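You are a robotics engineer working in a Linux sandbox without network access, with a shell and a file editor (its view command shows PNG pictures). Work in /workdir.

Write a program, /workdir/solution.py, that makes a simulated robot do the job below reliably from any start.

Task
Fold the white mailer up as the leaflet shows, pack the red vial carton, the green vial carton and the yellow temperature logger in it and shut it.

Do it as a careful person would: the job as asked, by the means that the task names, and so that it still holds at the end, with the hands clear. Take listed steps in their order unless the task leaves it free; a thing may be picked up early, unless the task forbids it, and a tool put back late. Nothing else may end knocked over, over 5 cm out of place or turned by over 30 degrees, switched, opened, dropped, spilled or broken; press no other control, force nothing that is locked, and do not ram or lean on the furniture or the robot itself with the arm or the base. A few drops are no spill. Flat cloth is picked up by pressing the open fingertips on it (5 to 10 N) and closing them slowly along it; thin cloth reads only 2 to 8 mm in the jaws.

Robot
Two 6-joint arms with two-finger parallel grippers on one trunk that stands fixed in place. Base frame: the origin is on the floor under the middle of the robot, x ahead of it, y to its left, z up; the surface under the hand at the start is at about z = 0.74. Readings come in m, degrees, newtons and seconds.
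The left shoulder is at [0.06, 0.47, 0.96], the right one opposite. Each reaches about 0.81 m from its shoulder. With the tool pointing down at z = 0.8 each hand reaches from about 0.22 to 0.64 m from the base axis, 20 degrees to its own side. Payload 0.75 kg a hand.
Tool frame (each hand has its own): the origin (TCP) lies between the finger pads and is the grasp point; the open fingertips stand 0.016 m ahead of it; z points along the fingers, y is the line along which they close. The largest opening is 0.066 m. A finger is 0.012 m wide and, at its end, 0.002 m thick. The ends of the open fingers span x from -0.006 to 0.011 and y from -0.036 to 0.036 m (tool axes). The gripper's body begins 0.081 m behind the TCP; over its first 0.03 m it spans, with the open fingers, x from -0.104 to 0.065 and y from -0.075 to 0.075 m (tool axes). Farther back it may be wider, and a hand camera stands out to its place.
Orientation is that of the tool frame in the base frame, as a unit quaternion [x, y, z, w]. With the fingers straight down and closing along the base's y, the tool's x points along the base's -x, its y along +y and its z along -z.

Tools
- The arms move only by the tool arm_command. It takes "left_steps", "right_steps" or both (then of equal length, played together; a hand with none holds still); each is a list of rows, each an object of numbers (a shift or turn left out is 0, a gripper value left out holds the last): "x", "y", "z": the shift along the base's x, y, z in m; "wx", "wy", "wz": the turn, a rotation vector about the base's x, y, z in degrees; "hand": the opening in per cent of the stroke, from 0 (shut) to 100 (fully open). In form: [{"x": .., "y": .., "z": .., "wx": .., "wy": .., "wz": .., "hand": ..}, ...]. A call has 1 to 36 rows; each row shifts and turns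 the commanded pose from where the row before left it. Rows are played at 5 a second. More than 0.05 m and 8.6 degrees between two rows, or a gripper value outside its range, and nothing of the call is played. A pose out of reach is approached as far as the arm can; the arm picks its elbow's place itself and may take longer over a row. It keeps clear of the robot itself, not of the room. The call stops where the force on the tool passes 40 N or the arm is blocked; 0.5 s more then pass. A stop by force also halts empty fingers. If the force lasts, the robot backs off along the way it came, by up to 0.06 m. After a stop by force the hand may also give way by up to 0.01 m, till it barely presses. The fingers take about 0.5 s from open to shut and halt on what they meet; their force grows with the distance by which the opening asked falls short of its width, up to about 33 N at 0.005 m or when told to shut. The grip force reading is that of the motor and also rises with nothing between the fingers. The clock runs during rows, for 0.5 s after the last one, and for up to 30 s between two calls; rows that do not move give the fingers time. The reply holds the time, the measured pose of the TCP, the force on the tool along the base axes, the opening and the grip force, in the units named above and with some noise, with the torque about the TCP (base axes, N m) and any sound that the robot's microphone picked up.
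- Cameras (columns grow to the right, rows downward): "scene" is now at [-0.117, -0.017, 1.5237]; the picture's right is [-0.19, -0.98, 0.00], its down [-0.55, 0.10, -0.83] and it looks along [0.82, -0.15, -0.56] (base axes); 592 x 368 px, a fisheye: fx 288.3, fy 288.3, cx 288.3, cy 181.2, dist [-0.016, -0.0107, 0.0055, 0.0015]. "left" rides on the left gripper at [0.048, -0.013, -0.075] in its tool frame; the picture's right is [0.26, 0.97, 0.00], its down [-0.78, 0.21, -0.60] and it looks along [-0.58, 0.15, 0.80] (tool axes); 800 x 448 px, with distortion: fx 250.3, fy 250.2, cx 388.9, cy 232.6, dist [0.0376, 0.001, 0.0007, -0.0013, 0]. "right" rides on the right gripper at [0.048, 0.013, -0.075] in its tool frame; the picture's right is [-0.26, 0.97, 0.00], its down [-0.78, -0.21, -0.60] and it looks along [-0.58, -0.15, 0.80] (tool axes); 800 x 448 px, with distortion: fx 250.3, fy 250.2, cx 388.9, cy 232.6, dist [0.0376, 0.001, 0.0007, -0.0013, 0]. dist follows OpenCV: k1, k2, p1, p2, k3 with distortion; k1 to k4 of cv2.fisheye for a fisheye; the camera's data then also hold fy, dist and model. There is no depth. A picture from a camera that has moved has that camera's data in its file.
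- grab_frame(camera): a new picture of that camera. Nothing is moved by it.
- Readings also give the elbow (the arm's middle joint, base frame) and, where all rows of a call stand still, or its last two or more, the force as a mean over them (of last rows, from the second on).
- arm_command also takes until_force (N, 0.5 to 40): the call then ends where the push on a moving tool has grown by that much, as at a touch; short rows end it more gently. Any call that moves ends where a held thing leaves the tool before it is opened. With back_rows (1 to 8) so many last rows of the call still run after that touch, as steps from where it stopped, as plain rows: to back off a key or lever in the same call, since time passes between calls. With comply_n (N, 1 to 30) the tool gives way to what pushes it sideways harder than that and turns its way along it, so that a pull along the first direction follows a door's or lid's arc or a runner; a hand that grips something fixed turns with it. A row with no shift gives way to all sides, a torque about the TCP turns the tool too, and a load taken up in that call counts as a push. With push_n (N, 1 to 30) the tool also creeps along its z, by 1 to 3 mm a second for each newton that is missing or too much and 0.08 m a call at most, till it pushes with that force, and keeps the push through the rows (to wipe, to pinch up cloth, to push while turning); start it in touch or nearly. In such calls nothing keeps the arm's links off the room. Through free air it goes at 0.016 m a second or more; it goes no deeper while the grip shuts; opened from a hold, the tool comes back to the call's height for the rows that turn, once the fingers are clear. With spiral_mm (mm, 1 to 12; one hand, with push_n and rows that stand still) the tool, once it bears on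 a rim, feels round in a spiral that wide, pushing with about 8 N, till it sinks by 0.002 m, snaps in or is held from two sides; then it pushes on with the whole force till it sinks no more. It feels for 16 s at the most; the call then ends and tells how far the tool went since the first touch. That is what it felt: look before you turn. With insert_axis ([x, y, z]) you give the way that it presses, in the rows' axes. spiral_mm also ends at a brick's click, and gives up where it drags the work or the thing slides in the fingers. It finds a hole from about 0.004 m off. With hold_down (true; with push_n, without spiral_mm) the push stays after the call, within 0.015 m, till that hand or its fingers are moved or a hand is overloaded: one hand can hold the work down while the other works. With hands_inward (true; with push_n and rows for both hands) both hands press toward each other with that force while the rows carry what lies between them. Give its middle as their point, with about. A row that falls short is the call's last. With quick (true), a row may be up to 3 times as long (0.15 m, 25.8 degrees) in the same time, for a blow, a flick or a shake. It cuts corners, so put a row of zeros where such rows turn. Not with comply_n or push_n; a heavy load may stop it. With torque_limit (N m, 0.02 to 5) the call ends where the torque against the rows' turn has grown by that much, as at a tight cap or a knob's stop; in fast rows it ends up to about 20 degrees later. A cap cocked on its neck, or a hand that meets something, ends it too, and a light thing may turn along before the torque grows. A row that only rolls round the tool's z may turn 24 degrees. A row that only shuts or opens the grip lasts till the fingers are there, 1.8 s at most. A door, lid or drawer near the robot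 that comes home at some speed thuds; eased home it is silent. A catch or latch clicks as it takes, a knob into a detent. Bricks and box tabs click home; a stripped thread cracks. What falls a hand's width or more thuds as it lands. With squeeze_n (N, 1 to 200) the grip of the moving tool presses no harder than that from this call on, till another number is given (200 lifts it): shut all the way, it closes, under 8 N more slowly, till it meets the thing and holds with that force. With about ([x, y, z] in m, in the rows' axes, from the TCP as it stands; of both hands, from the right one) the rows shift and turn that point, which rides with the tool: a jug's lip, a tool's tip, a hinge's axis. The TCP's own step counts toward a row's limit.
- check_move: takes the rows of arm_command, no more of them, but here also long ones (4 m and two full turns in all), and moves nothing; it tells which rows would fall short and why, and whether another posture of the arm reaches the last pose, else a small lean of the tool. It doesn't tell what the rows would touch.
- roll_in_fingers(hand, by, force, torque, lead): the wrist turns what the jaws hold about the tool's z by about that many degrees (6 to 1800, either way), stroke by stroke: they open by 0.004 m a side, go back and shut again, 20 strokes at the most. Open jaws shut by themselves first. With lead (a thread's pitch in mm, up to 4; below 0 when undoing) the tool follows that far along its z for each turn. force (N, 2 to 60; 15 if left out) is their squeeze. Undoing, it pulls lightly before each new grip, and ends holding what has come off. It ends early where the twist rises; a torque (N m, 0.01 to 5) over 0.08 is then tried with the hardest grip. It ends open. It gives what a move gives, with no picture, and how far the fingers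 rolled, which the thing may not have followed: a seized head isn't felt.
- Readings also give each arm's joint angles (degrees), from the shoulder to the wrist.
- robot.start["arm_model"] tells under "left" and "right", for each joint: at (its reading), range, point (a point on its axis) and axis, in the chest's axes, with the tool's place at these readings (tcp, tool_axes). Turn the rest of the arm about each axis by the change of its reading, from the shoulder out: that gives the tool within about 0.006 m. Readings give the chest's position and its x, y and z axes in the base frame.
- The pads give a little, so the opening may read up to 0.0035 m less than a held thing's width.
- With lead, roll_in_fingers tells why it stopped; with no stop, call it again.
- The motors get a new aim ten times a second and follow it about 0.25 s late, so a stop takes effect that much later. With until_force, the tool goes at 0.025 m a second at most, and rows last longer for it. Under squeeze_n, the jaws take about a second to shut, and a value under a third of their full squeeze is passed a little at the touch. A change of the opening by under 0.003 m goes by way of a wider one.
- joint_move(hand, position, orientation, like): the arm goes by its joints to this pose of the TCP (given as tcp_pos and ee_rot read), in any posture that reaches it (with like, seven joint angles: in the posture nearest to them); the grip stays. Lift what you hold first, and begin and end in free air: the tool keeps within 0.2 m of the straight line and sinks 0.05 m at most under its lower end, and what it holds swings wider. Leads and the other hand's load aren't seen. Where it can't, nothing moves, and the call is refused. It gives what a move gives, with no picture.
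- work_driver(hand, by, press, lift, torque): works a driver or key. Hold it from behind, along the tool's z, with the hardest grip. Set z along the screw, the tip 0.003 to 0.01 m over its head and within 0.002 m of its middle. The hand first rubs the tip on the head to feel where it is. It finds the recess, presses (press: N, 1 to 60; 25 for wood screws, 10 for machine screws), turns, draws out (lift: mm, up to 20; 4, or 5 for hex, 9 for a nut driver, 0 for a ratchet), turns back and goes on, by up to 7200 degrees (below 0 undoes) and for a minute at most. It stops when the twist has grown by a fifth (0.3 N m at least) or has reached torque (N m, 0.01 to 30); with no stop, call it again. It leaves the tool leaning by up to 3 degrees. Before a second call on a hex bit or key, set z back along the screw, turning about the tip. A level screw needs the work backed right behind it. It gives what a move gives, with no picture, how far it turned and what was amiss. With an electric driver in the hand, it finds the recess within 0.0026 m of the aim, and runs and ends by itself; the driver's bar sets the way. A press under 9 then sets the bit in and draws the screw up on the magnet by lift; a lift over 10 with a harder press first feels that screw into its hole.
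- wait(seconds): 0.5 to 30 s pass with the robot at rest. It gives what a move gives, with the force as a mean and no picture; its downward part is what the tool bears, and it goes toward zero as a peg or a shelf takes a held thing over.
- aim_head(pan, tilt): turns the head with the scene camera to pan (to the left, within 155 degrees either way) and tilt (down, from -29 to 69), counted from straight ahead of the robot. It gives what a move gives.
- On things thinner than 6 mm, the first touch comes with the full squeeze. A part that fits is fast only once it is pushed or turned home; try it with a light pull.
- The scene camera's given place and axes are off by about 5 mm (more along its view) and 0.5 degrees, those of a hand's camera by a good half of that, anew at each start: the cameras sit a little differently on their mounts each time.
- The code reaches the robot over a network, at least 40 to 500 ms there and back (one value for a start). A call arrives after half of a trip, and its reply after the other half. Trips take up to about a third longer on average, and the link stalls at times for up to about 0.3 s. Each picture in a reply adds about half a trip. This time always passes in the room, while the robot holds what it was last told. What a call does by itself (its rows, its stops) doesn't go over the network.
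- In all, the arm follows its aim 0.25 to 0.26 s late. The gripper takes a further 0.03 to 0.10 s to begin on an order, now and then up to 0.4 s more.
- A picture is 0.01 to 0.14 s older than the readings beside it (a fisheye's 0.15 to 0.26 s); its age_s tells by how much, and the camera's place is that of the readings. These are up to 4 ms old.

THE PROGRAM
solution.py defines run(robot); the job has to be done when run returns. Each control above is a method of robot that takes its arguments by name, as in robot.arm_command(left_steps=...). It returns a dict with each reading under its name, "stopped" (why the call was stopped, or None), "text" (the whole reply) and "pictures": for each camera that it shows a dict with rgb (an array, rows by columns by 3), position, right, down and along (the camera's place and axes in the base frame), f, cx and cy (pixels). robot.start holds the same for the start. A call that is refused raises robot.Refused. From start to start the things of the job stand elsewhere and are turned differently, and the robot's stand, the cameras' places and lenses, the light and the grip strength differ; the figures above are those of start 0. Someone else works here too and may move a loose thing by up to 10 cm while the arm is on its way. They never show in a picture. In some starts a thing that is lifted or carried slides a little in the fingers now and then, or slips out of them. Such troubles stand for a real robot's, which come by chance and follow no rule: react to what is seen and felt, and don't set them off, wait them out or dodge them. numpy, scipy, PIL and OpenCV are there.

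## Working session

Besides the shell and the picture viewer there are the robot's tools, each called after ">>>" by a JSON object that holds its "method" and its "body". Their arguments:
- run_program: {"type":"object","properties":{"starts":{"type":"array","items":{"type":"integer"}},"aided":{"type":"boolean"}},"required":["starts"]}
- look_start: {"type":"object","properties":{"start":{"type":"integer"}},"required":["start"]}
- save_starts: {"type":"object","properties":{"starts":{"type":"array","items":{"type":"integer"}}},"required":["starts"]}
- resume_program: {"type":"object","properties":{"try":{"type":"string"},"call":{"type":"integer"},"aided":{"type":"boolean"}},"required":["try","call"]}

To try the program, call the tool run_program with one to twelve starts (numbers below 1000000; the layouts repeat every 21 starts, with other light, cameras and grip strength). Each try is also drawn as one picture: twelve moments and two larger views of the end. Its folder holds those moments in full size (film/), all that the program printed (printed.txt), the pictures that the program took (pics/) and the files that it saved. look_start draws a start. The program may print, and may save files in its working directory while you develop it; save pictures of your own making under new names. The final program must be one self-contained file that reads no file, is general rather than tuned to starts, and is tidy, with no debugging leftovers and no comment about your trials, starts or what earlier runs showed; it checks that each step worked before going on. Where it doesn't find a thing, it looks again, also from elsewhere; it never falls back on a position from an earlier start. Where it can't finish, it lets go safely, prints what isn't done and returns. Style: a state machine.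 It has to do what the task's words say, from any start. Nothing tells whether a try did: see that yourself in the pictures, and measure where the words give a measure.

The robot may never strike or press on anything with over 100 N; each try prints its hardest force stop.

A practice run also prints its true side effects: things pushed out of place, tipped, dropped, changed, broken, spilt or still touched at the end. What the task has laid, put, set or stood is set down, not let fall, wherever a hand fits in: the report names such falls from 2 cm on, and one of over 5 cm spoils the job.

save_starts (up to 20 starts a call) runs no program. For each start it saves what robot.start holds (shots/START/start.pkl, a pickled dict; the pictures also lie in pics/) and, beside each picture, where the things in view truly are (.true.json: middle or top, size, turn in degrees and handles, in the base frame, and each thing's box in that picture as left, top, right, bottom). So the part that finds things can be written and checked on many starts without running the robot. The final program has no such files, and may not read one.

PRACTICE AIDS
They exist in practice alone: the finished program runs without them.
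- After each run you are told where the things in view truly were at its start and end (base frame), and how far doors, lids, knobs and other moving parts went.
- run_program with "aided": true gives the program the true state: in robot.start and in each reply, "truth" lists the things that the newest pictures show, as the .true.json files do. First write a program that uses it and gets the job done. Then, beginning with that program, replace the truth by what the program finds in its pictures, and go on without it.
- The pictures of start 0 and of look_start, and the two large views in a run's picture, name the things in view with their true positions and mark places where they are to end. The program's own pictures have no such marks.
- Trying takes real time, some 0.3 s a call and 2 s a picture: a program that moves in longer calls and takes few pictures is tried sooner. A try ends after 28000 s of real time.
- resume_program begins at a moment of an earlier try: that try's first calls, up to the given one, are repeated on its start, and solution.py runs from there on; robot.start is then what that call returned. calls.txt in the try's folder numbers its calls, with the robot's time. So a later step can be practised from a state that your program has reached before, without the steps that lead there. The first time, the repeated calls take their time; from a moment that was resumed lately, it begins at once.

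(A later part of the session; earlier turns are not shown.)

```bash
cd /workdir; cat dev/steps.py
```

```text
# ---------------------------------------------------------------- looking and checking

WORK_Y = -0.04      # the mailer is folded this far to the left of the robot's middle
PACKING = (0.365, -0.01, 0)      # where it stands while the lid is worked and the things are packed
# From where a hand looks at the flat blank: place (mm from its middle), lean and roll.
SURVEY = [((20, 100, 150), (-0.35, 0.35), 0), ((0, 100, 100), (0, 0.35), 70), ((0, 60, 80), (0, 0.8), 0)]


def locate(rig, *hands, loose=()):
    """Finds the mailer's pose and angles anew, from the head and from these hands."""
    views = [rig.look(hand) for hand in (None, *hands)]
    for item in rig.items:
        if not item.packed:
            notice(rig, item, views[0])
    track(rig, views, loose)
    return views[0]


def inspect(rig, *loose):
    """Looks the mailer over with all cameras but that of a hand which holds it."""
    free = [hand for hand in rig.hands.values() if hand is not rig.holder]
    for hand in free:
        rig.watch(hand)
    return locate(rig, *free, loose=loose)


def confirm(rig, *hands):
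    """Makes sure that the mailer is still about where the hands were sent."""
    before = rig.box
    locate(rig, *hands)
    if gap(before, rig.box)[0] > 0.015 or gap(before, rig.box)[1] > 8:
        raise Trouble('the mailer has moved')


def expect(rig, name, low, high):
    """Checks the angle of a crease, as last seen."""
    if not low <= rig.angles[name] <= high:
        raise Trouble(f'the {name} panel stands at {rig.angles[name]:.0f} degrees')


def seek(rig, item):
    """Looks for a thing from the head, then with both hands from several places."""
    if item.pose is not None or notice(rig, item, rig.look()):
        return
    for x, y in ((0.3, 0.3), (0.5, 0.3), (0.3, 0.1)):
        for hand in rig.hands.values():
            rig.travel(hand, [pose((x, WORK_Y + hand.sign * y, 0.97), (0.15, 0, -1), (0, 1, 0), (1, 0, 0))], STROKE)
            if notice(rig, item, rig.look(hand)) or notice(rig, item, rig.look()):
                return
            rig.watch(hand)
    raise Trouble(f'the {item.name} is not in sight')


def make_ready(rig, item):
    """Finds a thing, and draws it away from the robot's base where no hand gets over it."""
    limit = 0.235 if item.size[2] < 0.02 else 0.185      # a leaning hand can take a tall thing, but not a flat one
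    seek(rig, item)
    for _ in range(3):
        if item.points()[:, 0].min() < limit:
            release(rig)
            draw_out(rig, hand_for(rig, item), item)
            inspect(rig)


def release(rig):
    """Has the hand that holds the mailer down leave it."""
    if rig.holder:
        leave_inside(rig, rig.holder)
        rig.holder = None
        inspect(rig)


def take_hold(rig, hand, v, width):
    """Has this hand, and no other, stand inside the mailer."""
    release(rig)
    stand_inside(rig, hand, v, width)
    rig.holder = hand
    rig.watch(rig.other(hand))
    confirm(rig, rig.other(hand))


def bring(rig, x, y, yaw, slack=1.0):
    """Slides the mailer to where the next step suits the arms."""
    goal = on_table(x, y, yaw)
    for tries in range(5):
        if gap(rig.box, goal)[0] < 0.012 * slack and gap(rig.box, goal)[1] < 4 * slack + max(0, tries - 1):
            return
        release(rig)
        holds = {}
        for hand in rig.hands.values():
            holds[hand], opening = sliding_hold(rig, hand)
            rig.travel(hand, [holds[hand](rig.box, 50), holds[hand](rig.box, 3), holds[hand](goal, 3)], opening)
        confirm(rig, rig.left, rig.right)
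        slide(rig, goal, holds, 2.5 + 1.5 * min(tries, 2))
        inspect(rig)
        slack = max(slack, 1)
    raise Trouble('the mailer does not slide to its place')


def in_the_way(points, margin=0):
    """Whether any of these points lies where the hands come low while they fold."""
    x, y = np.abs(points[:, :2] - (0.392, WORK_Y)).T - margin
    return (((x < 0.16) & (y < 0.325)) | ((x < 0.09) & (y < 0.39))).any()


def way_in(box, hand, item, v):
    """The way by which a hand brings a thing into the mailer, to v beside the middle of its floor."""
    u, z = (-6, 6) if item.place else (5, 14)      # round the logger, the fingers' thick parts keep off the cartons
    places = (-15, hand.sign * 200, 42), (-15, hand.sign * 165, 82), (-15, v, 82), (u, v, 82), (u, v, z)
    return [box @ frame(mm(*place)) for place in places]


def set_aside(rig, hand, item):
    """Takes a thing to the nearest spot that is out of the way and from which it can be packed."""
    others = cKDTree(np.vstack([other.points() for other in rig.items if other is not item]))
    spots = [on_table(x, WORK_Y + hand.sign * y, yaw) for x in np.arange(0.26, 0.58, 0.015)
             for y in np.arange(0.35, 0.47, 0.015) for yaw in (0, 90)]
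    for spot in sorted(spots, key=lambda spot: gap(spot, item.pose)[0]):
        points, way = item.points(spot), [shift(0, 0, 0.04) @ spot, spot]
        same = gap(spot, item.pose)[0] < 0.02 and abs(spot[:3, 0] @ item.pose[:3, 0]) > 0.95
        free = not in_the_way(points, 0.008) and points[:, 1].max() < 0.39 and others.query(points)[0].min() > 0.026
        if (free and not same and route_of(rig, hand, item, spot, way_in(on_table(*PACKING), hand, item, item.place))
                and route_of(rig, hand, item, item.pose, way)):
            carry(rig, hand, item, way)
            return inspect(rig)
    raise Trouble(f'the {item.name} cannot be set aside')


def hand_for(rig, item):
    return rig.left if item.pose[1, 3] > rig.box[1, 3] else rig.right


def clear_table(rig):
    """Sets aside what lies in the way."""
    for item in rig.items:
        make_ready(rig, item)
    for item in rig.items:
        if in_the_way(item.points()):
            release(rig)
            set_aside(rig, hand_for(rig, item), item)


# ---------------------------------------------------------------- the states of the job

def find_mailer(rig):
    """The flat blank's rough place, with the head's picture that shows it."""
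    for pan, tilt in ((0, 48), (15, 55), (-15, 55), (0, 38)):
        rig.take(rig.robot.aim_head(pan=pan, tilt=tilt))
        scene = rig.look()
        box = find_blank(scene)
        if box is not None:
            return box, scene
    raise Trouble('the mailer is not in sight')


def survey(rig):
    """Finds the blank and the leaflet, and calibrates the arms and the cameras on the blank."""
    hands, rig.box, rig.head = list(rig.hands.values()), None, np.eye(4)
    for hand in hands:
        hand.error, hand.mount = 0 * hand.error, hand.mount_read
        rig.jump(hand, hand.joints_for(aim((0.33, hand.sign * 0.36, 1.02), -UP, (0, 1, 0)), hand.q)[0])
    rig.grip({hand: STROKE for hand in hands})
    box, scene = find_mailer(rig)
    rough, seen, misfit = box, [], np.inf
    for hand in hands:
        s, c = hand.sign, np.maximum(box[:3, 3], (0.3, -1, 0))
        for p, lean, roll in SURVEY:
            place = aim(c + mm(*p) * (1, s, 1), (lean[0], -s * lean[1], -1), (0, 1, 0)) @ turn(UP, s * roll)
            rig.move({hand: place}, speed=0.2, spin=38)
            view = rig.look(hand)
            if hand.mount is hand.mount_read:
                hand.mount_read = inv(hand.tcp) @ view.reported
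                hand.mount = fit_mount(view, hand.mount_read, hand.width)
                view.pose = hand.camera(view.q)
            fit = sight_blank(view, box)
            if fit:
                seen.append((view, *fit))
                box, misfit = calibrate(hands, seen, box)
        rig.move({hand: aim(c + (0, s * 0.22, 0.14), (0, -s * 0.5, -1), (0, 1, 0))}, speed=0.2)
    if len(seen) < 5 or misfit > 2 or gap(rough, box)[0] > 0.03:
        raise Trouble('the views of the mailer do not agree')
    rig.box = on_table(*box[:2, 3], yaw_of(box))
    camera = fit_camera(scene, inv(rig.box) @ scene.reported, BLANK_EDGES, scene.pale, (6, 4, 3, 2, 2),
                        (0.007, np.radians(0.7)), 10)[0]
    rig.head = rig.box @ camera @ inv(scene.reported)
    scene.pose = rig.head @ scene.reported
    rig.board = find_board(scene, rig.box)
    for item in rig.items:
        notice(rig, item, scene)


def raise_wall(rig, wall):
    """Creases the back or the front wall, so that it stands up by itself."""
    hand, helper = rig.left, rig.right
    ear = f'{hand.side} {wall} ear'
    if wall == 'back':
        bring(rig, min(0.33, rig.board - 0.288), WORK_Y, -10)
    else:
        bring(rig, 0.357, WORK_Y, -6, 2)
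    clear_table(rig)
    if rig.angles[wall] < 84:
        if rig.angles[wall] < 30:
            hold_wall(rig, wall, helper)
            confirm(rig, hand)
            for _ in range(3):
                if rig.angles[ear] < 16:
                    rub_ear(rig, wall, hand)
                    rig.angles[ear] = 20
                    locate(rig, hand, loose=[ear])
            expect(rig, ear, 14, 60)
        pinch_ear(rig, wall, hand)
        if rig.angles[wall] < 30:
            let_go(rig, helper, mm(0, helper.sign * 60, 40))
        lay_wall_over(rig, wall, hand, helper)
        locate(rig, helper, loose=[wall])
        expect(rig, wall, 130, 170)
        press_wall(rig, wall, helper, hand)
        inspect(rig, wall)
    expect(rig, wall, 84, 110)


def lid_back(rig):
    """Gets the lid out of the way of the hands."""
    hand, helper = rig.left, rig.right
    bring(rig, 0.357, WORK_Y, -6)
    if rig.angles['lid'] > -33:
        hold(rig, helper, (-40, hand.sign * 30), (0.15, hand.sign * 0.1, -1), (1, 0, 0), 0, 14)
        confirm(rig, hand)
        bend_lid_back(rig, hand)
        let_go(rig, helper, mm(-10, 0, 90))
        inspect(rig, 'lid')
    expect(rig, 'lid', -65, -33)


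def fold_ears(rig, hand):
    """Folds the two ears on a hand's side, which also stands their walls up true."""
    ears = {wall: f'{hand.side} {wall} ear' for wall in ('front', 'back')}
    due = lambda wall: rig.angles[ears[wall]] < 80 or (rig.angles[wall] < 85.5 and not rig.locked)
    if any(map(due, ears)):
        bring(rig, 0.39, WORK_Y, -3, 2 if hand is rig.right and rig.box[0, 3] > 0.379 else 0.8)
        clear_table(rig)
        take_hold(rig, rig.other(hand), 25 if hand is rig.left else 38, 0.051)
    for wall, ear in ears.items():
        if due(wall):
            fold_ear(rig, wall, hand)
            inspect(rig, ear)
        expect(rig, ear, 80, 110)


def raise_flap(rig, hand, flap):
    """Gets a side flap off the table, till its outer wall stands up by itself."""
    lies_flat = lambda: apply(folded(flap[2], rig.angles), mm(0, hand.sign * 224, 0))[2] < 0.016
    for _ in range(5):
        if lies_flat():
            rub_side(rig, hand)
            locate(rig, hand, loose=flap)
    if lies_flat():
        raise Trouble(f'the {hand.side} side flap does not come off the table')
    if rig.angles[flap[0]] < 24:
        lift_side(rig, hand)
        locate(rig, hand, loose=flap)
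        expect(rig, flap[0], 20, 70)


def lock_side(rig, hand):
    """Rolls a side wall over its ears, till its tabs click into the floor."""
    flap = [f'{hand.side} {name}' for name in ('outer', 'top', 'inner')]
    if hand.side in rig.locked:
        return
    if rig.angles[flap[0]] < 20:
        fold_ears(rig, hand)
        bring(rig, 0.388, WORK_Y, -3, 2.5)
        clear_table(rig)
    take_hold(rig, rig.other(hand), 38, 0.04)
    if rig.angles[flap[0]] < 80:
        rig.heard = ''
    if rig.angles[flap[0]] < 24:
        raise_flap(rig, hand, flap)
    roll_side(rig, hand)
    inspect(rig, *flap)
    if 'click' not in rig.heard:
        raise Trouble(f'the tabs of the {hand.side} wall did not click in')
    expect(rig, flap[0], 84, 96)
    rig.locked.append(hand.side)
    rig.angles.update(locked_angles(hand.side), front=90, back=90)


def set_sides(rig):
    """Presses both side walls home, on the way to where the lid is worked."""
    bring(rig, *PACKING, 0)


def crease_lid(rig, hand):
    """Creases the tuck flap, unless that is done, and the wing on a hand's side."""
    wing = hand.side + ' wing'
    if rig.angles['tuck'] < 45 or rig.angles[wing] < 84:
        bring(rig, *PACKING, 2)
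        release(rig)
        rig.holder = rig.other(hand)
        if any(item.packed for item in rig.items):
            hold_ridge(rig, rig.holder)
        else:
            hold(rig, rig.holder, (-10, rig.holder.sign * 5), (0, hand.sign * 0.25, -1), (1, 0, 0), 0.022, 12)
        confirm(rig, hand)
    if rig.angles['tuck'] < 45:
        lid = rig.angles['lid']
        lead_tuck(rig, hand, 244, (lid, 125), (lid, 58))      # no farther: the flap's spring is to hold the lid shut
        inspect(rig, 'tuck', 'lid')
        expect(rig, 'tuck', 45, 80)
    if rig.angles[wing] < 84:
        fold_wing(rig, hand)
        inspect(rig, wing, 'lid')
        expect(rig, wing, 84, 115)


def lies_at(rig, item, scene):
    """Where a thing lies across the floor (mm), if it is in its place: a carton on each side, the logger between."""
    v = place_across(rig, item, scene) if item.packed else None
    return v if v is not None and abs(v - 1.3 * item.place) < 24 else None


def pack(rig, count):
    """Lays the first so many things in the mailer."""
    release(rig)
    bring(rig, *PACKING, 2)
    scene = inspect(rig)
    for item in rig.items[:count]:
        if lies_at(rig, item, scene) is not None:
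            continue
        item.packed = False
        notice(rig, item, scene)
        make_ready(rig, item)
        hand, inside = hand_for(rig, item), in_mailer(rig, item.pose[:3, 3])
        v = item.place if item.place or inside else part_cartons(rig, hand, scene)
        way = way_in(rig.box, hand, item, v)[3 * inside:]
        if not route_of(rig, hand, item, item.pose, way):
            set_aside(rig, hand, item)
        carry(rig, hand, item, way)
        item.packed, scene = True, inspect(rig)
        if lies_at(rig, item, scene) is None:
            raise Trouble(f'the {item.name} is not in its place')


def part_cartons(rig, hand, scene):
    """Sees to it that the fingers with the logger fit between the cartons. Returns the middle between them."""
    for _ in range(3):
        right, left = (lies_at(rig, carton, scene) for carton in rig.items[:2])
        if right is None or left is None:
            break
        if left - right > 91:
            return (left + right) / 2
        make_room(rig, hand, (left + right) / 2)
        scene = inspect(rig)
    raise Trouble('the cartons leave no room between them')


def reopen_lid(rig, hand, helper):
    """Bends a lid that has sprung out again back to where it was, and creases its wings anew."""
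    hold_ridge(rig, helper)
    confirm(rig, hand)
    lead_tuck(rig, hand, 256, (-80, rig.angles['tuck']), (-42, rig.angles['tuck']))
    leave_ridge(rig, helper)
    inspect(rig, 'lid', 'tuck')
    expect(rig, 'lid', -65, -10)
    for side in (hand, helper):
        rig.angles[side.side + ' wing'] = 80
        crease_lid(rig, side)
    release(rig)


def shut(rig):
    """Brings the lid over, with its wings inside the walls and its tuck flap behind the front wall."""
    hand, helper = rig.right, rig.left
    if rig.angles['lid'] < 57:
        bring(rig, *PACKING, 2)
        if rig.angles['lid'] > -10:
            reopen_lid(rig, hand, helper)
        hold_ridge(rig, helper)
        confirm(rig, hand)
        catch_tuck(rig, hand)
        leave_ridge(rig, helper)
        rig.watch(helper)
        locate(rig, helper, loose=('lid', 'tuck'))
        expect(rig, 'lid', 10, 70)
        expect(rig, 'tuck', 80, 128)
        back_up(rig, helper)
        seat_lid(rig, hand)
        let_go(rig, helper, mm(15, helper.sign * 30, 60))
        inspect(rig, 'lid', 'tuck')
        expect(rig, 'lid', 57, 100)
    press_lid(rig, hand)
    inspect(rig, 'lid', 'tuck')
    expect(rig, 'lid', 80, 100)


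def back_off(rig):
    """Lets go safely: puts back what is carried, and draws both hands out the way they point."""
    for hand in rig.hands.values():
        hand.stopped()
        hand.lead = LEAD.mean(0)
        rig.resume(hand, hand.chain.fk(hand.q + hand.lead))
    if rig.load and rig.load[0].width > 0.01:
        put_back(rig)
    rig.load = rig.holder = None
    for hand in rig.hands.values():
        if hand.tip[2, 3] < TABLE + 0.17:
            low = rig.box is not None and in_mailer(rig, hand.tip[:3, 3]) and hand.tip[2, 3] < TABLE + 0.012
            inside = low and hand.opening > 0.033      # its fingers' backs lie against the walls
            rig.grip({hand: 0.03 if inside else max(hand.opening, min(STROKE, hand.width + 0.014))}, squeeze_n=200)
            out = shift(0, 0, 0.003) @ hand.aimed @ shift(0, 0, -0.07)
            rig.move({hand: out}, speed=0.06)
            rig.move({hand: shift(0, 0, 0.03) @ out})


def recover(rig):
    """Lets go, and finds out anew how everything stands."""
    back_off(rig)
    if rig.box is not None:
        inspect(rig, *free_creases(rig))
        rig.locked = [side for side in rig.locked if rig.angles[side + ' outer'] > 80]


def give_up(rig, undone):
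    """Lets go as far as the arms will move, and tells what is left of the job."""
    with suppress(Trouble, rig.robot.Refused):
        back_off(rig)
    print('not done:', ', '.join(undone))


# ---------------------------------------------------------------- the state machine

RETRIES = 4
UNREADABLE = ValueError, IndexError, cv2.error      # what a fit raises on a picture that shows too little


def states(rig):
    """The states of the job with their actions, in the leaflet's order."""
    return {'survey': survey,
            'back wall': partial(raise_wall, wall='back'),
            'lid back': lid_back,
            'front wall': partial(raise_wall, wall='front'),
            'left ears': partial(fold_ears, hand=rig.left),
            'right ears': partial(fold_ears, hand=rig.right),
            'right side': partial(lock_side, hand=rig.right),
            'left side': partial(lock_side, hand=rig.left),
            'set sides': set_sides,
            'right wing': partial(crease_lid, hand=rig.right),
            'left wing': partial(crease_lid, hand=rig.left),
            'red carton': partial(pack, count=1),
            'green carton': partial(pack, count=2),
            'logger': partial(pack, count=3),
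            'shut': shut}


def run(robot):
    """A state that has worked leads to the next; one that has failed leads through 'recover' back to itself."""
    rig = Rig(robot)
    actions = states(rig)
    undone, actions['recover'] = list(actions), recover
    state, failures = undone[0], 0
    while state not in ('done', 'give up'):
        try:
            actions[state](rig)
        except (Trouble, robot.Refused, *UNREADABLE) as trouble:
            print(f'{state}: {trouble}')
            failures += 1
            state = 'recover' if failures <= RETRIES else 'give up'
        else:
            if state != 'recover':
                undone, failures = undone[1:], 0
            state = undone[0] if undone else 'done'
    if undone:
        give_up(rig, undone)
```

```bash
cd /workdir; cat dev/rig.py; sed -n 314,336p dev/moves.py
```

```text
# ---------------------------------------------------------------- the arms

TIP = shift(0.0034, 0, 0.016)        # the middle of the fingertips, in the tool frame
STROKE = 0.066
PARKED = np.radians([15, 0, 95])      # the first three joints of an arm that is out of the way
# How far a joint's command has to lead it, going down and going up in angle.
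LEAD = np.radians([[-0.2, -1.85, -0.65, -0.2, -0.35, -0.3], [0.2, 0.0, 0.05, 0.3, 0.3, 0.3]])
STIFFNESS = np.array([130.0, 170, 230, 15, 45, 12])      # of the joints, N m/rad
# Errors of one arm: joint offsets, the camera's turn on its mount, the shift of the hand, sag of two joints.
ERROR_SIGMA = np.r_[np.radians([1, 1.5, 1.5, 2, 2, 2]), np.radians([0.3] * 3), [0.0015] * 3, np.radians([1.5] * 2)]


FINGER_BALLS = np.array([(3, 1, 11, 6), (2, 5, -5, 11), (1, 9, -22, 16), (-1, 13, -45, 22), (-2, 14, -66, 26)]) / 1000
PALM_BALLS = np.array([(-8, y, -94, 30) for y in (-56, -28, 0, 28, 56)] + [(48, 0, -90, 36), (-80, 0, -120, 42)]
                      + [(0, 0, z, 42) for z in (-130, -170, -210)]) / 1000
DECK = np.array([(-0.3, -0.6, 0.78), (0.165, 0.6, 0.92)])      # the robot's own base, as a box
# Boxes that the arms keep out of: the base, the bench on the left and the wall on the right.
SOLIDS = np.array([DECK, [(0.26, 0.435, 0.5), (1, 1, 0.905)], [(-1, -1, 0), (1, -0.61, 2)]])


def room_for(centres, radii):
    """How far balls stay from the solids."""
    nearest = np.clip(centres[:, None], SOLIDS[:, 0], SOLIDS[:, 1])
    return (np.linalg.norm(centres[:, None] - nearest, axis=2).min(1) - radii).min()


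def gripper_balls(tcp, width):
    finger = FINGER_BALLS + (0, width / 2, 0, 0)
    balls = np.vstack([finger, finger * (1, -1, 1, 1), PALM_BALLS])
    return apply(tcp, balls[:, :3]), balls[:, 3]


def aim(p, along, closing):
    """Fingertip pose: at p, the fingers pointing along a direction and closing along (about) another."""
    z = unit(along)
    y = unit(np.asarray(closing, float) - z * np.dot(closing, z))
    return frame(p, np.array([cross(y, z), y, z]).T)


def pose(p, along, closing, camera=(-1, 0, 0.3), span=0.0):
    """Fingertip pose with the camera on the side nearest to a direction.

    With span (the jaws' opening), p is the end of one pad and the other lies that far along closing."""
    T = aim(p, along, closing) @ shift(0, span / 2, 0)
    return T if T[:3, 0] @ camera > 0 else T @ turn(UP, 180)


def percent(width):
    return float(np.clip(100 * width / STROKE, 0, 100))


class Hand:
    """One arm: its readings, its command, and how its true pose differs from the read one."""

    def __init__(self, side, start):
        self.side = side
        self.sign = 1 if side == 'left' else -1
        self.chain = Chain(start['arm_model'][side], frame(start['chest position'], np.array(start['chest axes']).T))
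        self.error = np.zeros(len(ERROR_SIGMA))
        self.trim = 0.0       # by how much the hand was felt to be lower than the errors tell, about where it is now
        self.read(start)
        self.mount = inv(self.tcp) @ View(start['pictures'][side]).reported
        self.mount_read = self.mount
        self.opening = self.width
        self.bumps = []       # joint readings at which the arm has met something on a way
        self.stopped()

    def read(self, reply):
        self.tcp = frame(reply[self.side + '_tcp_pos'], Rotation.from_quat(reply[self.side + '_ee_rot']).as_matrix())
        self.q = self.chain.ik(self.tcp, np.radians(np.array(reply[self.side + '_joint angles'])[JOINTS]))[0]
        self.width = reply[self.side + '_gripper_width']
        self.force = np.array(reply[self.side + '_wrist_force'])

    def offsets(self, q, error):
        _, points, axes = self.chain.links(q)
        lever = lambda j, k: cross(points[k] - points[j], (0, 0, -1)) @ axes[j]
        sag = [0, error[12] * (lever(1, 2) + 2 * lever(1, 5) - 1.2), error[13] * (3 * lever(2, 5) - 0.8), 0, 0, 0]
        return error[:6] + sag

    def true_tcp(self, q, error=None):
        error = self.error if error is None else error
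        return shift(0, 0, -self.trim) @ self.chain.fk(q + self.offsets(q, error)) @ frame(error[9:12])

    def camera(self, q, error=None):
        error = self.error if error is None else error
        turned = rotm(error[6:9])
        tip = TIP[:3, 3]
        return self.true_tcp(q, error) @ frame(tip - turned @ tip, turned) @ self.mount

    @property
    def tip(self):
        """True pose of the fingertips."""
        return self.true_tcp(self.q) @ TIP

    @property
    def aimed(self):
        """Where the fingertips were last told to be."""
        return self.true_tcp(self.goal) @ TIP

    def balls(self, q):
        """Centres and radii of balls that fill the gripper and the forearm."""
        T, joints, _ = self.chain.links(q + self.error[:6])
        centres, radii = gripper_balls(T, self.width)
        return np.vstack([centres, np.linspace(joints[2], joints[4], 8)]), np.r_[radii, [0.04] * 8]

    def joints_for(self, tip, q):
        """Joint readings at which the fingertips truly have this pose, and by how much that falls short."""
        q, miss = self.chain.ik(shift(0, 0, self.trim) @ tip @ inv(TIP) @ frame(-self.error[9:12]), q + self.error[:6])
        return q - self.offsets(q - self.error[:6], self.error), miss

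    def trace(self, route, q):
        """Joint readings along a route from a first guess, or None where it cannot be followed."""
        out = [self.joints_for(route[0], q)[0]]
        for a, b in zip(route[:1] + route, route):
            d, angle = gap(a, b)
            for t in np.linspace(0, 1, int(max(d / 0.025, angle / 8)) + 2)[1:]:
                q, miss = self.joints_for(blend(a, b, t), out[-1])
                if miss > 0.002:
                    return None
                out.append(q)
        return np.array(out)

    def postures(self, tip):
        """The joint readings, one set for each way the wrist can lie, that give a fingertip pose."""
        for wrist in ((0, 70, 90), (0, -50, -90), (100, 50, 0), (-100, 50, 0), (0, 70, -90), (0, -50, 90)):
            q, miss = self.joints_for(tip, np.radians(np.r_[30, 30, 100, wrist]))
            if miss < 0.002:
                other = q * (1, 1, 1, 1, -1, 1) - np.pi * np.sign(q) * (0, 0, 0, 1, 0, 1)
                return [q, self.joints_for(tip, other)[0]]
        return []

    def can_follow(self, route):
        return any(self.trace(route, q) is not None for q in self.postures(route[0]))

    def posture_for(self, route):
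        """The joint readings at the start of a route from which it is followed best."""
        best, least = None, np.inf
        for q in self.postures(route[0]):
            path = self.trace(route, q)
            if path is not None:
                room = np.minimum(path - self.chain.limits[:, 0], self.chain.limits[:, 1] - path).min()
                room = min(room, np.abs(path[:, 4]).min() - 0.1)      # a straight wrist cannot steer
                cost = 10 * max(0, 0.3 - room) + 0.3 * np.abs(path[0] - self.q).sum() + 0.2 * np.abs(path[:, 3]).max()
                if cost < least:
                    best, least = path[0], cost
        if best is None:
            raise Trouble(f'the {self.side} hand cannot reach its work')
        return best

    def row_to(self, goal, lead):
        """The row (tool pose and opening) that commands these joint readings, with this lead over the friction."""
        T, J = self.chain.jacobian(goal)
        load = J.T @ np.r_[self.push, cross(T[:3, :3] @ TIP[:3, 3], self.push)]
        self.goal, self.lead = goal, lead
        return {'pose': self.chain.fk(goal + lead + load / STIFFNESS)}

    def row_along(self, goal):
        return self.row_to(goal, np.clip(self.lead + 10 * (goal - self.goal), *LEAD))

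    def stopped(self):
        self.command, self.goal, self.lead, self.push = self.tcp, self.q, np.zeros(6), np.zeros(3)


def split_long_rows(rows):
    """Cuts rows (hand -> list) that are longer than the robot takes into equal parts; gives each its pose."""
    out, last = {hand: [] for hand in rows}, {hand: hand.command for hand in rows}
    for both in zip(*rows.values()):
        goals = {hand: row.get('pose', last[hand]) for hand, row in zip(rows, both)}
        parts = 1 + int(max((gap(last[hand], goals[hand]) / np.array([0.049, 8.5])).max() for hand in rows))
        for hand, row in zip(rows, both):
            out[hand] += [dict(row, pose=blend(last[hand], goals[hand], (i + 1) / parts)) for i in range(parts)]
        last = goals
    return out


def as_steps(start, rows):
    """Rows in the robot's own form: each a shift and a turn from the one before."""
    steps = []
    for before, row in zip([start] + [row['pose'] for row in rows], rows):
        change = np.r_[(row['pose'] - before)[:3, 3], np.degrees(rotv(row['pose'] @ inv(before)))]
        steps.append(dict(zip(('x', 'y', 'z', 'wx', 'wy', 'wz'), change.tolist())))
        if 'hand' in row:
            steps[-1]['hand'] = row['hand']
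    return steps


class Rig:
    """Both arms and the cameras, and what is known of the things on the table."""

    def __init__(self, robot):
        self.robot = robot
        self.reply = robot.start
        self.hands = {side: Hand(side, robot.start) for side in SIDES}
        self.left, self.right = self.hands['left'], self.hands['right']
        self.heard = ''
        self.random = np.random.default_rng(0)
        self.head = np.eye(4)         # from the scene camera's reported pose to its true one
        self.box = None               # the mailer's pose
        self.angles = dict.fromkeys(CREASES, 0.0)
        self.board = None             # x of the foot of the leaflet
        self.items = [Item('red vial carton', (64, 32, 32), -40, 0, 15, 0.36),
                      Item('green vial carton', (64, 32, 32), 40, 135, 30, 0.25),
                      Item('yellow temperature logger', (60, 36, 18), 0, 54, 20, 0.55)]
        self.locked = []              # the sides whose tabs are in the floor
        self.holder = None            # the hand that stands inside the mailer
        self.load = None              # the hand that carries a thing, the thing, where it was gripped, how high it goes

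    def take(self, reply):
        self.reply = reply
        self.heard += ''.join(re.findall(r'heard: (.*)', reply['text']))
        for hand in self.hands.values():
            hand.read(reply)
        return reply

    def command(self, hand, T, q):
        """Goes to a tool pose by the joints; afterwards the commanded pose is known exactly."""
        self.take(self.robot.joint_move(hand=hand.side, position=T[:3, 3].tolist(),
                                        orientation=Rotation.from_matrix(T[:3, :3]).as_quat().tolist(),
                                        like=np.degrees(np.insert(q, 2, 0)).tolist()))
        hand.command = T

    def resume(self, hand, T):
        """Takes up a commanded pose again after a stop, which has left it at about the measured one."""
        try:
            self.command(hand, T, hand.q)
        except self.robot.Refused:
            hand.command = hand.tcp

    def jump(self, hand, q, halvings=3):
        """Goes straight by the joints to these readings, in halves where the tool would swing wide."""
        path = np.array([hand.chain.fk(p)[:3, 3] for p in np.linspace(hand.q, q, 9)])
        swing = np.linalg.norm(path - np.linspace(path[0], path[-1], 9), axis=1).max()
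        whole = not halvings or (swing < 0.12 and path[:, 2].min() > min(path[0, 2], path[-1, 2]) - 0.025)
        if whole:
            try:
                self.command(hand, hand.chain.fk(q), q)
            except self.robot.Refused as refusal:
                if not halvings:
                    raise Trouble(f'the {hand.side} arm cannot go there ({refusal})')
                whole = False
        if not whole:
            middles = [hand.q + t * (q - hand.q) for t in (0.5, 0.4, 0.6, 0.3, 0.7)]
            self.jump(hand, max(middles, key=lambda p: min(abs(p[4]), 0.25)), halvings - 1)
            return self.jump(hand, q, halvings - 1)
        if self.reply['stopped'] or np.abs(q - hand.q).max() > 0.5 or gap(hand.tcp, hand.command)[0] > 0.06:
            hand.stopped()
            hand.bumps = hand.bumps[-1:] + [hand.q]
            raise Trouble(f'the {hand.side} arm did not arrive')
        hand.goal, hand.lead, hand.push = hand.q, q - hand.q, np.zeros(3)

    def other(self, hand):
        return self.right if hand is self.left else self.left

    def obstacles(self):
        """Points on everything that stands on the table."""
        board = lattice(self.board, np.arange(-0.33, 0.22, 0.03), np.arange(0, 0.3, 0.03))
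        return np.vstack([apply(self.box @ folded(name, self.angles), GRIDS[name]) for name in PANELS]
                         + [item.points() for item in self.items if item.pose is not None]
                         + [board + np.outer(board[:, 2], (0.2, 0, 0)) + TABLE * UP])

    def way_to(self, hand, goal, margin):
        """Joint readings to pass on a way to a goal that keeps a margin to everything; or None."""
        things, (others, sizes) = cKDTree(self.obstacles()), self.other(hand).balls(self.other(hand).q)

        def clearance(q):
            centres, radii = hand.balls(q)
            arm = (np.linalg.norm(centres[:, None] - others, axis=2) - sizes).min(1)
            return min((np.min([things.query(centres)[0], centres[:, 2] - TABLE, arm], 0) - radii).min(),
                       room_for(centres, radii) + 0.015, *(0.12 * np.abs(q - bump).max() for bump in hand.bumps))

        ends = {tuple(q): clearance(q) for q in (hand.q, goal)}

        def free(a, b):
            for q in np.linspace(a, b, int(np.abs(b - a).max() / 0.04) + 3)[1:]:
                near_end = min(room - 0.002 + 1.7 * margin * np.abs(q - end).max() for end, room in ends.items())
                if clearance(q) < min(margin, near_end):
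                    return False
            return True

        def near(q):
            moved = [shift(0, hand.sign * out, up) @ hand.chain.fk(q) @ shift(0, 0, -back)
                     for up, back, out in product((0, 0.08, 0.16, 0.24), (0, 0.1), (0, 0.1))]
            vias = [hand.chain.ik(T, q)[0] for T in moved[1:]] + [np.r_[PARKED, q[3:]]]
            vias += [np.clip(q + self.random.normal(0, 0.3, 6), *hand.chain.limits.T) for _ in range(15)]
            return [q] + [via for via in vias if free(q, via)]

        def length(way):
            return 0.3 * len(way) + np.abs(np.diff([hand.q, *way, goal], axis=0) * (2, 2, 2, 1, 1, 1)).max(1).sum()

        if free(hand.q, goal):
            return [goal]
        ways = [[a, *via, b] for a, b in product(near(hand.q), near(goal))
                for via in ([], [np.r_[PARKED, a[3:]], np.r_[PARKED, b[3:]]])]
        for way in sorted(ways, key=length):
            if all(free(a, b) for a, b in zip(way, way[1:])):
                return [b for a, b in zip([hand.q, *way], [*way, goal]) if np.abs(a - b).max() > 1e-3]
        return None

    def go(self, hand, goal):
        ways = (self.way_to(hand, goal, margin) for margin in (0.035, 0.025, 0.015, 0.008))
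        way = next(filter(None, ways), None)
        if way is None:
            raise Trouble(f'the {hand.side} hand finds no free way')
        for q in way:
            self.jump(hand, q)

    def watch(self, hand):
        """Takes a hand to where its camera overlooks the mailer from the side."""
        x, y = np.clip(self.box[:2, 3] + (0, hand.sign * 0.29), (0.33, -0.36), (0.4, 0.25))
        place = pose((x, hand.sign * max(abs(y), 0.22), 0.95), (0.05, -hand.sign * 0.88, -0.47), (1, 0, 0), UP)
        if gap(hand.tip, place)[0] > 0.03 or gap(hand.tip, place)[1] > 8:
            self.travel(hand, [place], STROKE)

    def travel(self, hand, route, opening=None):
        """Goes through free air to the start of a route, in the posture that suits all of it."""
        if np.hypot(*(route[0] - hand.tip)[:2, 3]) > 0.07:
            hand.trim = 0.0
        q = hand.posture_for(route)
        if opening is not None and opening < hand.width - 0.002:
            self.grip({hand: opening})
        self.go(hand, q)
        if opening is not None and opening > hand.width + 0.002:
            self.grip({hand: opening})

    def play(self, rows, **options):
        """Plays rows for one or both hands."""
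        rows = split_long_rows(rows)
        while count := min(36, *map(len, rows.values())):
            steps = {hand.side + '_steps': as_steps(hand.command, part[:count]) for hand, part in rows.items()}
            reply = self.take(self.robot.arm_command(**steps, **options))
            why = reply['stopped'] or ('out of reach' if 'out of reach' in reply['text'] else '')
            slipped = re.search(r'row (\d+).*held thing left', why)
            if why and (self.load or not slipped):
                for hand in self.hands.values():
                    if reply['stopped'] or f'{hand.side} hand out of reach' in reply['text']:
                        hand.stopped()
                raise Trouble(re.split('[;]| [(]the', why)[0])
            count = int(slipped[1]) if slipped else count
            for hand, part in rows.items():
                hand.command, rows[hand] = part[count - 1]['pose'], part[count:]
            if slipped:     # card that gives way in the jaws counts as a thing that has left them
                for hand in self.hands.values():
                    self.resume(hand, hand.command)

    def move(self, paths, speed=0.12, spin=30, opening=None, push=None, settle=0, **options):
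        """Takes the fingertips along paths (hand -> pose or list of poses, of equal lengths)."""
        paths = {hand: [hand.aimed] + (path if isinstance(path, list) else [path]) for hand, path in paths.items()}
        legs = len(next(iter(paths.values()))) - 1
        cost = [max(max(d / speed, a / spin) for d, a in (gap(path[i], path[i + 1]) for path in paths.values()))
                for i in range(legs)]
        clock = np.r_[0, np.cumsum(np.array(cost) + 1e-6)]
        count = int(np.ceil(clock[-1] * 5))
        goals = {hand: [] for hand in paths}
        for hand, path in paths.items():
            q = hand.goal
            for t in np.arange(1, count + 1) * clock[-1] / count:
                i = min(np.searchsorted(clock, t) - 1, legs - 1)
                q, miss = hand.joints_for(blend(path[i], path[i + 1], (t - clock[i]) / (clock[i + 1] - clock[i])), q)
                if miss > 0.003:
                    raise Trouble(f'the {hand.side} hand cannot reach {np.round(path[i + 1][:3, 3], 3)}')
                goals[hand].append(q)
        rows = {hand: [] for hand in paths}
        for hand in paths:
            before, after = hand.push, np.array((push or {}).get(hand, (0, 0, 0)), float)
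            for i, q in enumerate(goals[hand]):
                hand.push = before + (after - before) * min(1, (i + 1) / min(count, 3))
                rows[hand].append(hand.row_along(q))
        for hand, width in (opening or {}).items():
            told = before = hand.opening
            for i, row in enumerate(rows[hand]):
                now = before + (width - before) * (i + 1) / count
                if i + 1 == count or min(abs(now - told), abs(width - now)) > 0.0035:
                    row['hand'], told = percent(now), now
            hand.opening = width
        self.play(rows, **options)
        self.settle(list(paths), settle)

    def follow(self, hand, steps):
        """One row for each (fingertip pose, push)."""
        rows = []
        for tip, push in steps:
            hand.push = np.array(push, float)
            rows.append(hand.row_along(hand.joints_for(tip, hand.goal)[0]))
        self.play({hand: rows})

    def stroke(self, hand, keys, speed=0.04, spin=30):
        """Takes one hand through (fingertip pose, opening, push) keys, all three changing together."""
        rows, last, told = [], (hand.aimed, hand.opening, hand.push), hand.opening
        for key in keys:
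            d, angle = gap(last[0], key[0])
            count = max(1, round(5 * max((d + abs(key[1] - last[1]) / 2) / speed, angle / spin)))
            for t in np.arange(1, count + 1) / count:
                q, miss = hand.joints_for(blend(last[0], key[0], t), hand.goal)
                if miss > 0.003:
                    raise Trouble(f'the {hand.side} hand cannot reach {np.round(key[0][:3, 3], 3)}')
                hand.push = (1 - t) * np.array(last[2], float) + t * np.array(key[2], float)
                rows.append(hand.row_along(q))
                width = (1 - t) * last[1] + t * key[1]
                if abs(width - told) > 0.0032 or (width == 0 < told):
                    rows[-1]['hand'], told = percent(width), width
            last = key
        hand.opening = told
        self.play({hand: rows})

    def settle(self, hands, tries=2, within=0.001):
        """Corrects for what the friction has left between goal and reading."""
        for _ in range(tries):
            rows = {}
            for hand in hands:
                off = gap(hand.tip, hand.aimed)
                if off[0] > within or off[1] > 1.0:
                    e = hand.goal - hand.q
                    edge = np.where(e > 0, np.maximum(LEAD[1], hand.lead), np.minimum(LEAD[0], hand.lead))
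                    near = np.abs(edge - hand.lead) < np.radians(0.25)
                    lead = np.where(near, hand.lead + e, edge)
                    lead = np.where(np.abs(e) < np.radians(0.07), hand.lead, lead)
                    rows[hand] = [hand.row_to(hand.goal, np.clip(lead, LEAD[0] - 0.015, LEAD[1] + 0.015)), {}]
            if not rows:
                return
            self.play(rows)

    def grip(self, widths, **options):
        for hand, width in widths.items():
            hand.opening = width
        self.play({hand: [{'hand': percent(width)}, {}] for hand, width in widths.items()}, **options)

    def look(self, hand=None):
        """A picture from a hand (with the camera's true pose) or from the head."""
        name = hand.side if hand else 'scene'
        reply = self.robot.grab_frame(camera=name)
        view = View(reply['pictures'][name])
        view.hand = hand
        if hand:
            view.q = hand.chain.ik(view.reported @ inv(hand.mount_read), hand.q)[0]
            view.pose = hand.camera(view.q)
            view.opening = hand.width
        else:
            view.pose = self.head @ view.reported
        return view
    half, a, b = np.radians([angle / 2, angle, lean])
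    v = 93.2 - 6.8 * np.sin(half) - r * np.sin(a) + 2.5 * np.cos(a)
    z = 64.6 + 6.8 * np.cos(half) + r * np.cos(a) + 2.5 * np.sin(a)
    width = (95.5 - v) / np.cos(b)
    return side_key(box, s, 95.5, z - width * np.sin(b), lean, width)


# The arguments of side_key, and for ROLL those of roll_key.
LIFT = [(262, 70, 56, 66), (240, 12, 59, 66), (180, 12, 59, 66), (176, 22, 59, 66), (162, 42, 57, 66),
        (140, 60, 54, 66), (116, 70, 50, 66), (150, 58, 52, 66), (215, 62, 52, 66), (240, 70, 52, 0)]
SWEEP = [(230, 24, 50, 0), (180, 28, 50, 0), (158, 55, 50, 0), (128, 75, 45, 0), (97, 82, 42, 0)]
ROLL = [(30, 12, 42), (60, 17, 42), (90, 23, 38), (120, 32, 27), (145, 40, 14)]
SQUEEZE = [(98, 26, -4, 34), (98, 14, -4, 38), (98, 14, -4, 29), (97.5, 17, -4, 14), (92, 18, -4, 0)]
RESWEEP = [(210, 40, 68, 66), (140, 26, 68, 66), (116, 39, 64, 66), (98, 46, 55, 66)]


def locked_angles(side):
    angles = {'outer': 90, 'top': 80, 'inner': 100, 'front ear': 90, 'back ear': 90}
    return {f'{side} {name}': angle for name, angle in angles.items()}


def side_keys(rig, hand):
    lift, sweep, squeeze = ([side_key(rig.box, hand.sign, *key) for key in keys] for keys in (LIFT, SWEEP, SQUEEZE))
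```

```bash
cd /workdir; cat tools/ed.py; cat tools/dry.py; cat tools/ck.py; cat tools/reach.py; cat tools/tr.sh tools/tq.sh; sed -n '/^def sight_item/,/^def /p;/^def notice/,/^def /p' dev/track.py; sed -n '/^class Item/,/^def /p' dev/*.py
```

```text
def _p(p): return p if '.' in p else f'/workdir/dev/{p}.py'
def sub(path, a, b):
    path=_p(path); s=open(path).read()
    assert s.count(a)==1,(path,a,s.count(a))
    open(path,'w').write(s.replace(a,b))
def between(path,a,b,new):
    path=_p(path); s=open(path).read(); i=s.index(a); j=s.index(b,i) if b else len(s)
    open(path,'w').write(s[:i]+new+s[j:])
exec(open('/workdir/tools/ds.py').read())
import collections, time
BEN=np.array([(0.28,0.44,0.5),(0.95,1.2,0.90)])
REC=collections.defaultdict(lambda:9.0); CUR=['']; COUNT=[0]
def where():
    f,names=sys._getframe(2),[]
    while f:
        if f.f_code.co_name not in ('play','move','stroke','follow','command','jump','go','work','run','<module>','rec','dry','settle','grip'): names.append(f.f_code.co_name)
        f=f.f_back
    return '/'.join(names[:2][::-1])
def rec(rig,h,q):
    c,r=h.balls(q); w=where()
    out={'bench':(np.linalg.norm(c-np.clip(c,*BEN),axis=1)-r).min(),'deck':(np.linalg.norm(c-np.clip(c,*DECK),axis=1)-r).min(),'wall':(c[:,1]+0.615-r).min()}
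    pts=[i.points() for i in rig.items if i.pose is not None and not i.packed and not (getattr(rig,'target',None) is i)]
    if pts: out['item']=(cKDTree(np.vstack(pts)).query(c)[0]-r).min()
    for k,v in out.items():
        key=(k,CUR[0],w,h.side[0]); REC[key]=min(REC[key],v)
def setq(h,q): h.q=h.goal=q; h.tcp=h.command=h.chain.fk(q)
def jump(rig,h,q,halvings=3):
    COUNT[0]+=1
    for p in np.linspace(h.q,q,12): rec(rig,h,p)
    setq(h,q); h.lead=0*q; h.push=np.zeros(3)
GOALS=collections.defaultdict(list); _row_to=Hand.row_to
def row_to(h,goal,lead): GOALS[h].append(goal); return _row_to(h,goal,lead)
Hand.row_to=row_to
def play(rig,rows,**o):
    COUNT[0]+=1
    for h in rows:
        for q in GOALS.pop(h,[]): rec(rig,h,q)
        setq(h,h.goal); h.width=max(h.opening,0.002)
    rig.heard='click'
Rig.jump,Rig.play=jump,play
Rig.look=lambda rig,h=None:None
def locate(rig,*h,loose=()): pass
def notice(rig,i,v): return True
def sight_item(rig,i,h): return True
def check_load(rig): pass
def place_across(rig,i,v): return 1000*apply(inv(rig.box),i.pose[:3,3])[1] if in_mailer(rig,i.pose[:3,3]) else None
_carry,_rub=carry,rub_side
def carry(rig,h,i,way,*a,**k):
    rig.target=i; _carry(rig,h,i,way,*a,**k); rig.target=None
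    if not in_mailer(rig,i.pose[:3,3]): CARR.append(f'{i.name[0]}>{i.pose[0,3]:.2f},{i.pose[1,3]:.2f},{yaw_of(i.pose):.0f}')
_room=make_room
def make_room(rig,h,v):
    _room(rig,h,v)
    for c,w in zip(rig.items,(-54,54)): c.pose=rig.box@frame(mm(0,w,3))
def rub_side(rig,h): _rub(rig,h); rig.angles[h.side+' outer']=8
CARR=[]
def dry(s,jitter=0,seed=0):
    rig=mkrig(s); T={}
    R=np.random.default_rng(seed)
    for c in ('scene','left','right'):
        t=json.load(open(f'/workdir/shots/{s%21}/pics/000_{c}.true.json')); t=t if isinstance(t,list) else t['things']
        T.update({x['name']:x for x in t})
    M=T['white mailer']; rig.box=on_table(*M['centre'][:2],M['yaw']+90); rig.board=0.64
    if abs(yaw_of(rig.box))>90: rig.box=rig.box@turn(UP,180)
    for i in rig.items: i.pose=on_table(*(T[i.name]['centre'][:2]+R.uniform(-1,1,2)*jitter),T[i.name]['yaw']+(jitter>0)*R.uniform(-90,90))
    for h in rig.hands.values():
        h.error=R.normal(0,1,len(ERROR_SIGMA))*ERROR_SIGMA*0.7
        setq(h,h.joints_for(aim(np.maximum(rig.box[:3,3],(0.3,-1,0))+(0,h.sign*0.22,0.14),(0,-h.sign*0.5,-1),(0,1,0)),h.q)[0])
    CARR.clear(); COUNT[0]=0
    for name,step in list(states(rig).items())[1:]:
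        CUR[0]=name
        try: step(rig)
        except Trouble as t:
            import traceback; print(s,'TROUBLE',name,t,[(f.name,f.lineno) for f in traceback.extract_tb(t.__traceback__)][1:],[(i.pose[:2,3],round(yaw_of(i.pose))) for i in rig.items],[np.degrees(h.q).round() for h in rig.hands.values()]); break
    try:
        CUR[0]='again'; rig.angles.update(lid=30,tuck=66); shut(rig)
    except Trouble as t:
        import traceback; print(s,'TROUBLE again',t,[(f.name,f.lineno) for f in traceback.extract_tb(t.__traceback__)][1:])
    return rig
if __name__=='__main__':
    starts=range(21) if sys.argv[1]=='all' else [int(x) for x in sys.argv[1].split(',')]
    jit=float(sys.argv[2]) if len(sys.argv)>2 else 0
    ALL={}
    for s in starts:
        REC.clear(); t=time.time(); dry(s,jit,s)
        print(s,f'{time.time()-t:.0f}s',COUNT[0],' '.join(CARR),flush=True)
        for k,v in REC.items():
            if v<ALL.get(k,(9,))[0]: ALL[k]=(v,s)
    for k,(v,s) in sorted(ALL.items()):
        if v<{'deck':-0.012,'bench':0.002}.get(k[0],0.008): print(k,f'{v*1e3:.0f} @{s}')
exec(open('/workdir/tools/ds.py').read())
def ck(path):
    class U(pickle.Unpickler):
        def persistent_load(s, n): return None if n == 'ROBOT' else globals()[n]
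    return U(open('/workdir/runs/'+path+'.pkl','rb')).load()[1]
exec(open('/workdir/tools/ck.py').read())
rig=ck('102_start81/ck_71')
k=int(sys.argv[1]); item=rig.items[k]; hand=rig.left if k<2 else rig.right
for o in rig.items:
    if o is not item: o.pose=None
for x in eval(sys.argv[2]):
    row=[]
    for y in eval(sys.argv[3]):
        s=''
        for yaw in (0,45,90,135):
            item.pose=on_table(x,y,yaw); spot=on_table(0.3,hand.sign*0.35-0.04,0)
            r=route_of(rig,hand,item,item.pose,[shift(0,0,0.04)@spot,spot])
            s+='.' if r is None else str(int(np.degrees(np.arccos(-r[1][2,2]))//10))
        row.append(s)
    print(x,row,flush=True)
#!/bin/bash
# tr.sh RUN_START FROM TO : compact trace between calls
awk -v a=$2 -v b=$3 '{ if ($1 ~ /^[0-9]+$/) n=$1; if (n>=a && n<=b) print }' /workdir/runs/$1/trace.txt | grep -v "watch/travel\|travel/grip\|^[0-9]* [a-z_/]*$" | sed 's/ (the readings.*//; s/the commanded pose is now the measured one//' | cut -c1-${4:-170}
#!/bin/bash
/workdir/tools/tr.sh $1 $2 $3 300 | grep -v "${4:-XXXX}" | sed 's/ \(Ltop\|Rtop\|Linner\|Rinner\)[:=][-+0-9]*//g; s/ \[\(red\|green\|yellow\)[^]]*\]//g' | cut -c1-170
def notice(rig, item, view):
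    """Whether a picture shows a thing; its pose is taken from there unless it lies about where it was."""
    patch = coloured(view, item)
    if patch and (item.pose is None or np.hypot(*(patch[1] - item.pose[:3, 3])[:2]) > 0.04):
        item.pose = fit_item(item, view, patch)[0]
    return bool(patch)


def sight_item(rig, item, hand):
def sight_item(rig, item, hand):
    """Takes a thing's pose from the hand that is over it, or roughly from the head. Tells whether it is sure."""
    fits = []
    for camera in (hand, None):
        view = rig.look(camera)
        patch = coloured(view, item)
        if patch:
            fits.append(fit_item(item, view, patch, TABLE + CARD * in_mailer(rig, patch[1])))
            if camera and fits[0][1] > 0.75:
                break
    if not fits:
        item.pose = None
        raise Trouble(f'the {item.name} is gone')
    place = max(fits, key=lambda fit: fit[1])[0]
    at_rest = gap(place, item.pose)[0] < 0.008
    item.pose = place if place[:3, 0] @ item.pose[:3, 0] > 0 else place @ turn(UP, 180)
    return camera is hand and at_rest


def in_mailer(rig, point):
class Item:
    """A box-shaped thing; its frame lies on the table under its middle, with x along its length."""

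    def __init__(self, name, size, place, hue, spread, vivid):
        self.name, self.size = name, mm(*size)
        self.place = place      # where it is laid across the floor of the mailer, mm to the left of the middle
        self.hue, self.spread, self.vivid = hue, spread, vivid
        self.pose = None
        self.packed = False

    def points(self, place=None):
        shares = lattice(np.linspace(-0.5, 0.5, 5), np.linspace(-0.5, 0.5, 3), np.linspace(0, 1, 3))
        return apply(self.pose if place is None else place, shares * self.size)


# ---------------------------------------------------------------- holding and sliding the mailer
# Lengths that pass through mm(), and those in the tables of keys, are millimetres in the mailer's frame.

def lower(rig, hand, p, along, closing, width, z):
```

```bash
cd /workdir; cp -r dev old/dev_107; ls runs | tail -30; grep -h "touch_down" runs/108_start109/trace.txt | head -40 | cut -c1-200
```

```text
102_start80
102_start81
102_start82
103_start74
104_start74
105_start79
106_start81
107_start105
107_start106
107_start107
107_start108
107_start109
107_start110
107_start111
107_start112
107_start113
107_start114
107_start115
107_start116
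108_start105
108_start109
108_start114
108_start115
108_start116
109_start109
110_start114
111_start114
112_start114
113_start116
114_start111
29 slide/touch_down L -43,72,5 off 0,-1,-0 F -5,8,9 w0.3 R 46,-73,4 off 3,0,-1 F -8,-5,7 w0.0
30 slide/touch_down L -42,71,5 off 1,-2,3 F -6,10,12 w0.3 R 46,-73,4 off 3,1,2 F -8,-8,11 w0.0
31 slide/touch_down R 46,-72,4 off 3,1,5 F -11,-12,17 w0.0
52 slide/touch_down L -27,81,5 off 1,1,-0 F -6,5,7 w0.2 R 31,-80,4 off 2,0,-1 F -4,-4,8 w0.1
53 slide/touch_down L -27,81,4 off 1,1,2 F -8,10,11 w0.2 R 31,-80,4 off 3,1,2 F -4,-4,10 w0.1
54 slide/touch_down L -26,81,4 off 2,1,5 F -8,12,15 w0.2 R 32,-79,4 off 4,1,5 F -7,-9,16 w0.1
171 hold/touch_down R 82,-33,5 off -0,2,-0 F -9,-8,5 w30.0
172 hold/touch_down R 83,-32,5 off 1,3,2 F -7,-7,9 w30.0 [white 334,-38,2,-104,0]
173 hold/touch_down R 83,-31,5 off 1,4,5 F -7,-7,16 w30.1
180 rub_ear/touch_down L 81,115,6 off -3,1,0 F -0,1,13 w66.1 R 81,-35,6 off 1,-1,1 F 7,8,9 w29.8
185 rub_ear/touch_down L 84,111,7 off 0,-2,1 F -4,5,8 w66.1
186 rub_ear/touch_down R 84,-41,6 off 4,-7,1 F 2,2,12 w30.3
207 hold/touch_down R -9,-149,6 off 1,1,1 F -7,-7,11 w30.0
208 hold/touch_down R -9,-149,6 off 1,1,4 F -9,-11,20 w30.3
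246 slide/touch_down L -23,147,5 off 2,1,0 F -2,2,5 w0.0 R -11,-147,5 off -1,-1,-0 F -6,-4,6 w0.1 Louter=-0
247 slide/touch_down L -21,146,5 off 4,0,3 F -4,6,13 w0.0 R -10,-146,4 off 0,0,2 F -8,-8,14 w0.1
266 hold/touch_down R -37,30,4 off 3,-0,-1 F -4,-9,8 w0.4
267 hold/touch_down
268 hold/touch_down R -36,32,4 off 4,2,4 F -8,-16,18 w0.4 [white 359,-39,1,-97,0]
296 hold/touch_down R -82,-35,5 off 0,-0,-0 F -4,-6,6 w29.9
297 hold/touch_down R -81,-34,5 off 1,1,2 F -7,-10,10 w30.3
298 hold/touch_down R -80,-33,5 off 2,2,5 F -5,-9,14 w30.7 [white 358,-37,2,-95,0]
305 rub_ear/touch_down L -86,113,6 off -2,-0,0 F -1,2,11 w66.2
306 rub_ear/touch_down [white 358,-39,2,-95,0]
311 rub_ear/touch_down L -84,113,7 off -0,-1,1 F -1,2,13 w66.2
329 hold/touch_down R 12,-150,6 off 2,-0,1 F -8,-3,9 w30.5
330 hold/touch_down R 12,-150,6 off 2,0,4 F -12,-7,15 w30.5
367 slide/touch_down L -24,146,5 off 1,-0,0 F -6,5,7 w0.1 R -25,-146,4 off 0,0,-1 F -7,-4,6 w0.0
368 slide/touch_down L -24,146,5 off 1,-0,3 F -7,8,11 w0.1 R -25,-145,4 off 0,1,2 F -9,-8,12 w0.0
369 slide/touch_down R -24,-145,3 off 1,1,4 F -10,-10,17 w0.0
478 rub_side/touch_down R 1,-198,5 off 1,0,-1 F -5,-3,7 w65.5
479 rub_side/touch_down L -1,40,4 off -0,2,-1 F -3,2,24 w40.0 R 1,-198,5 off 1,0,2 F -5,-4,11 w66.1
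480 rub_side/touch_down
614 slide/touch_down L -24,144,5 off 1,-2,-0 F -8,5,7 w0.0 R -22,-76,69 off 0,0,-1 F -6,-6,6 w25.0
615 slide/touch_down L -24,144,5 off 1,-2,3 F -8,5,10 w0.0 R -22,-75,68 off 0,1,1 F -7,-6,10 w25.0
616 slide/touch_down R -22,-74,68 off 0,2,4 F -7,-8,10 w25.1
643 rub_side/touch_down L -1,198,6 off -1,-1,0 F -5,5,8 w66.0
644 rub_side/touch_down R -2,-40,4 off -2,-1,-1 F -6,-8,22 w39.8
```

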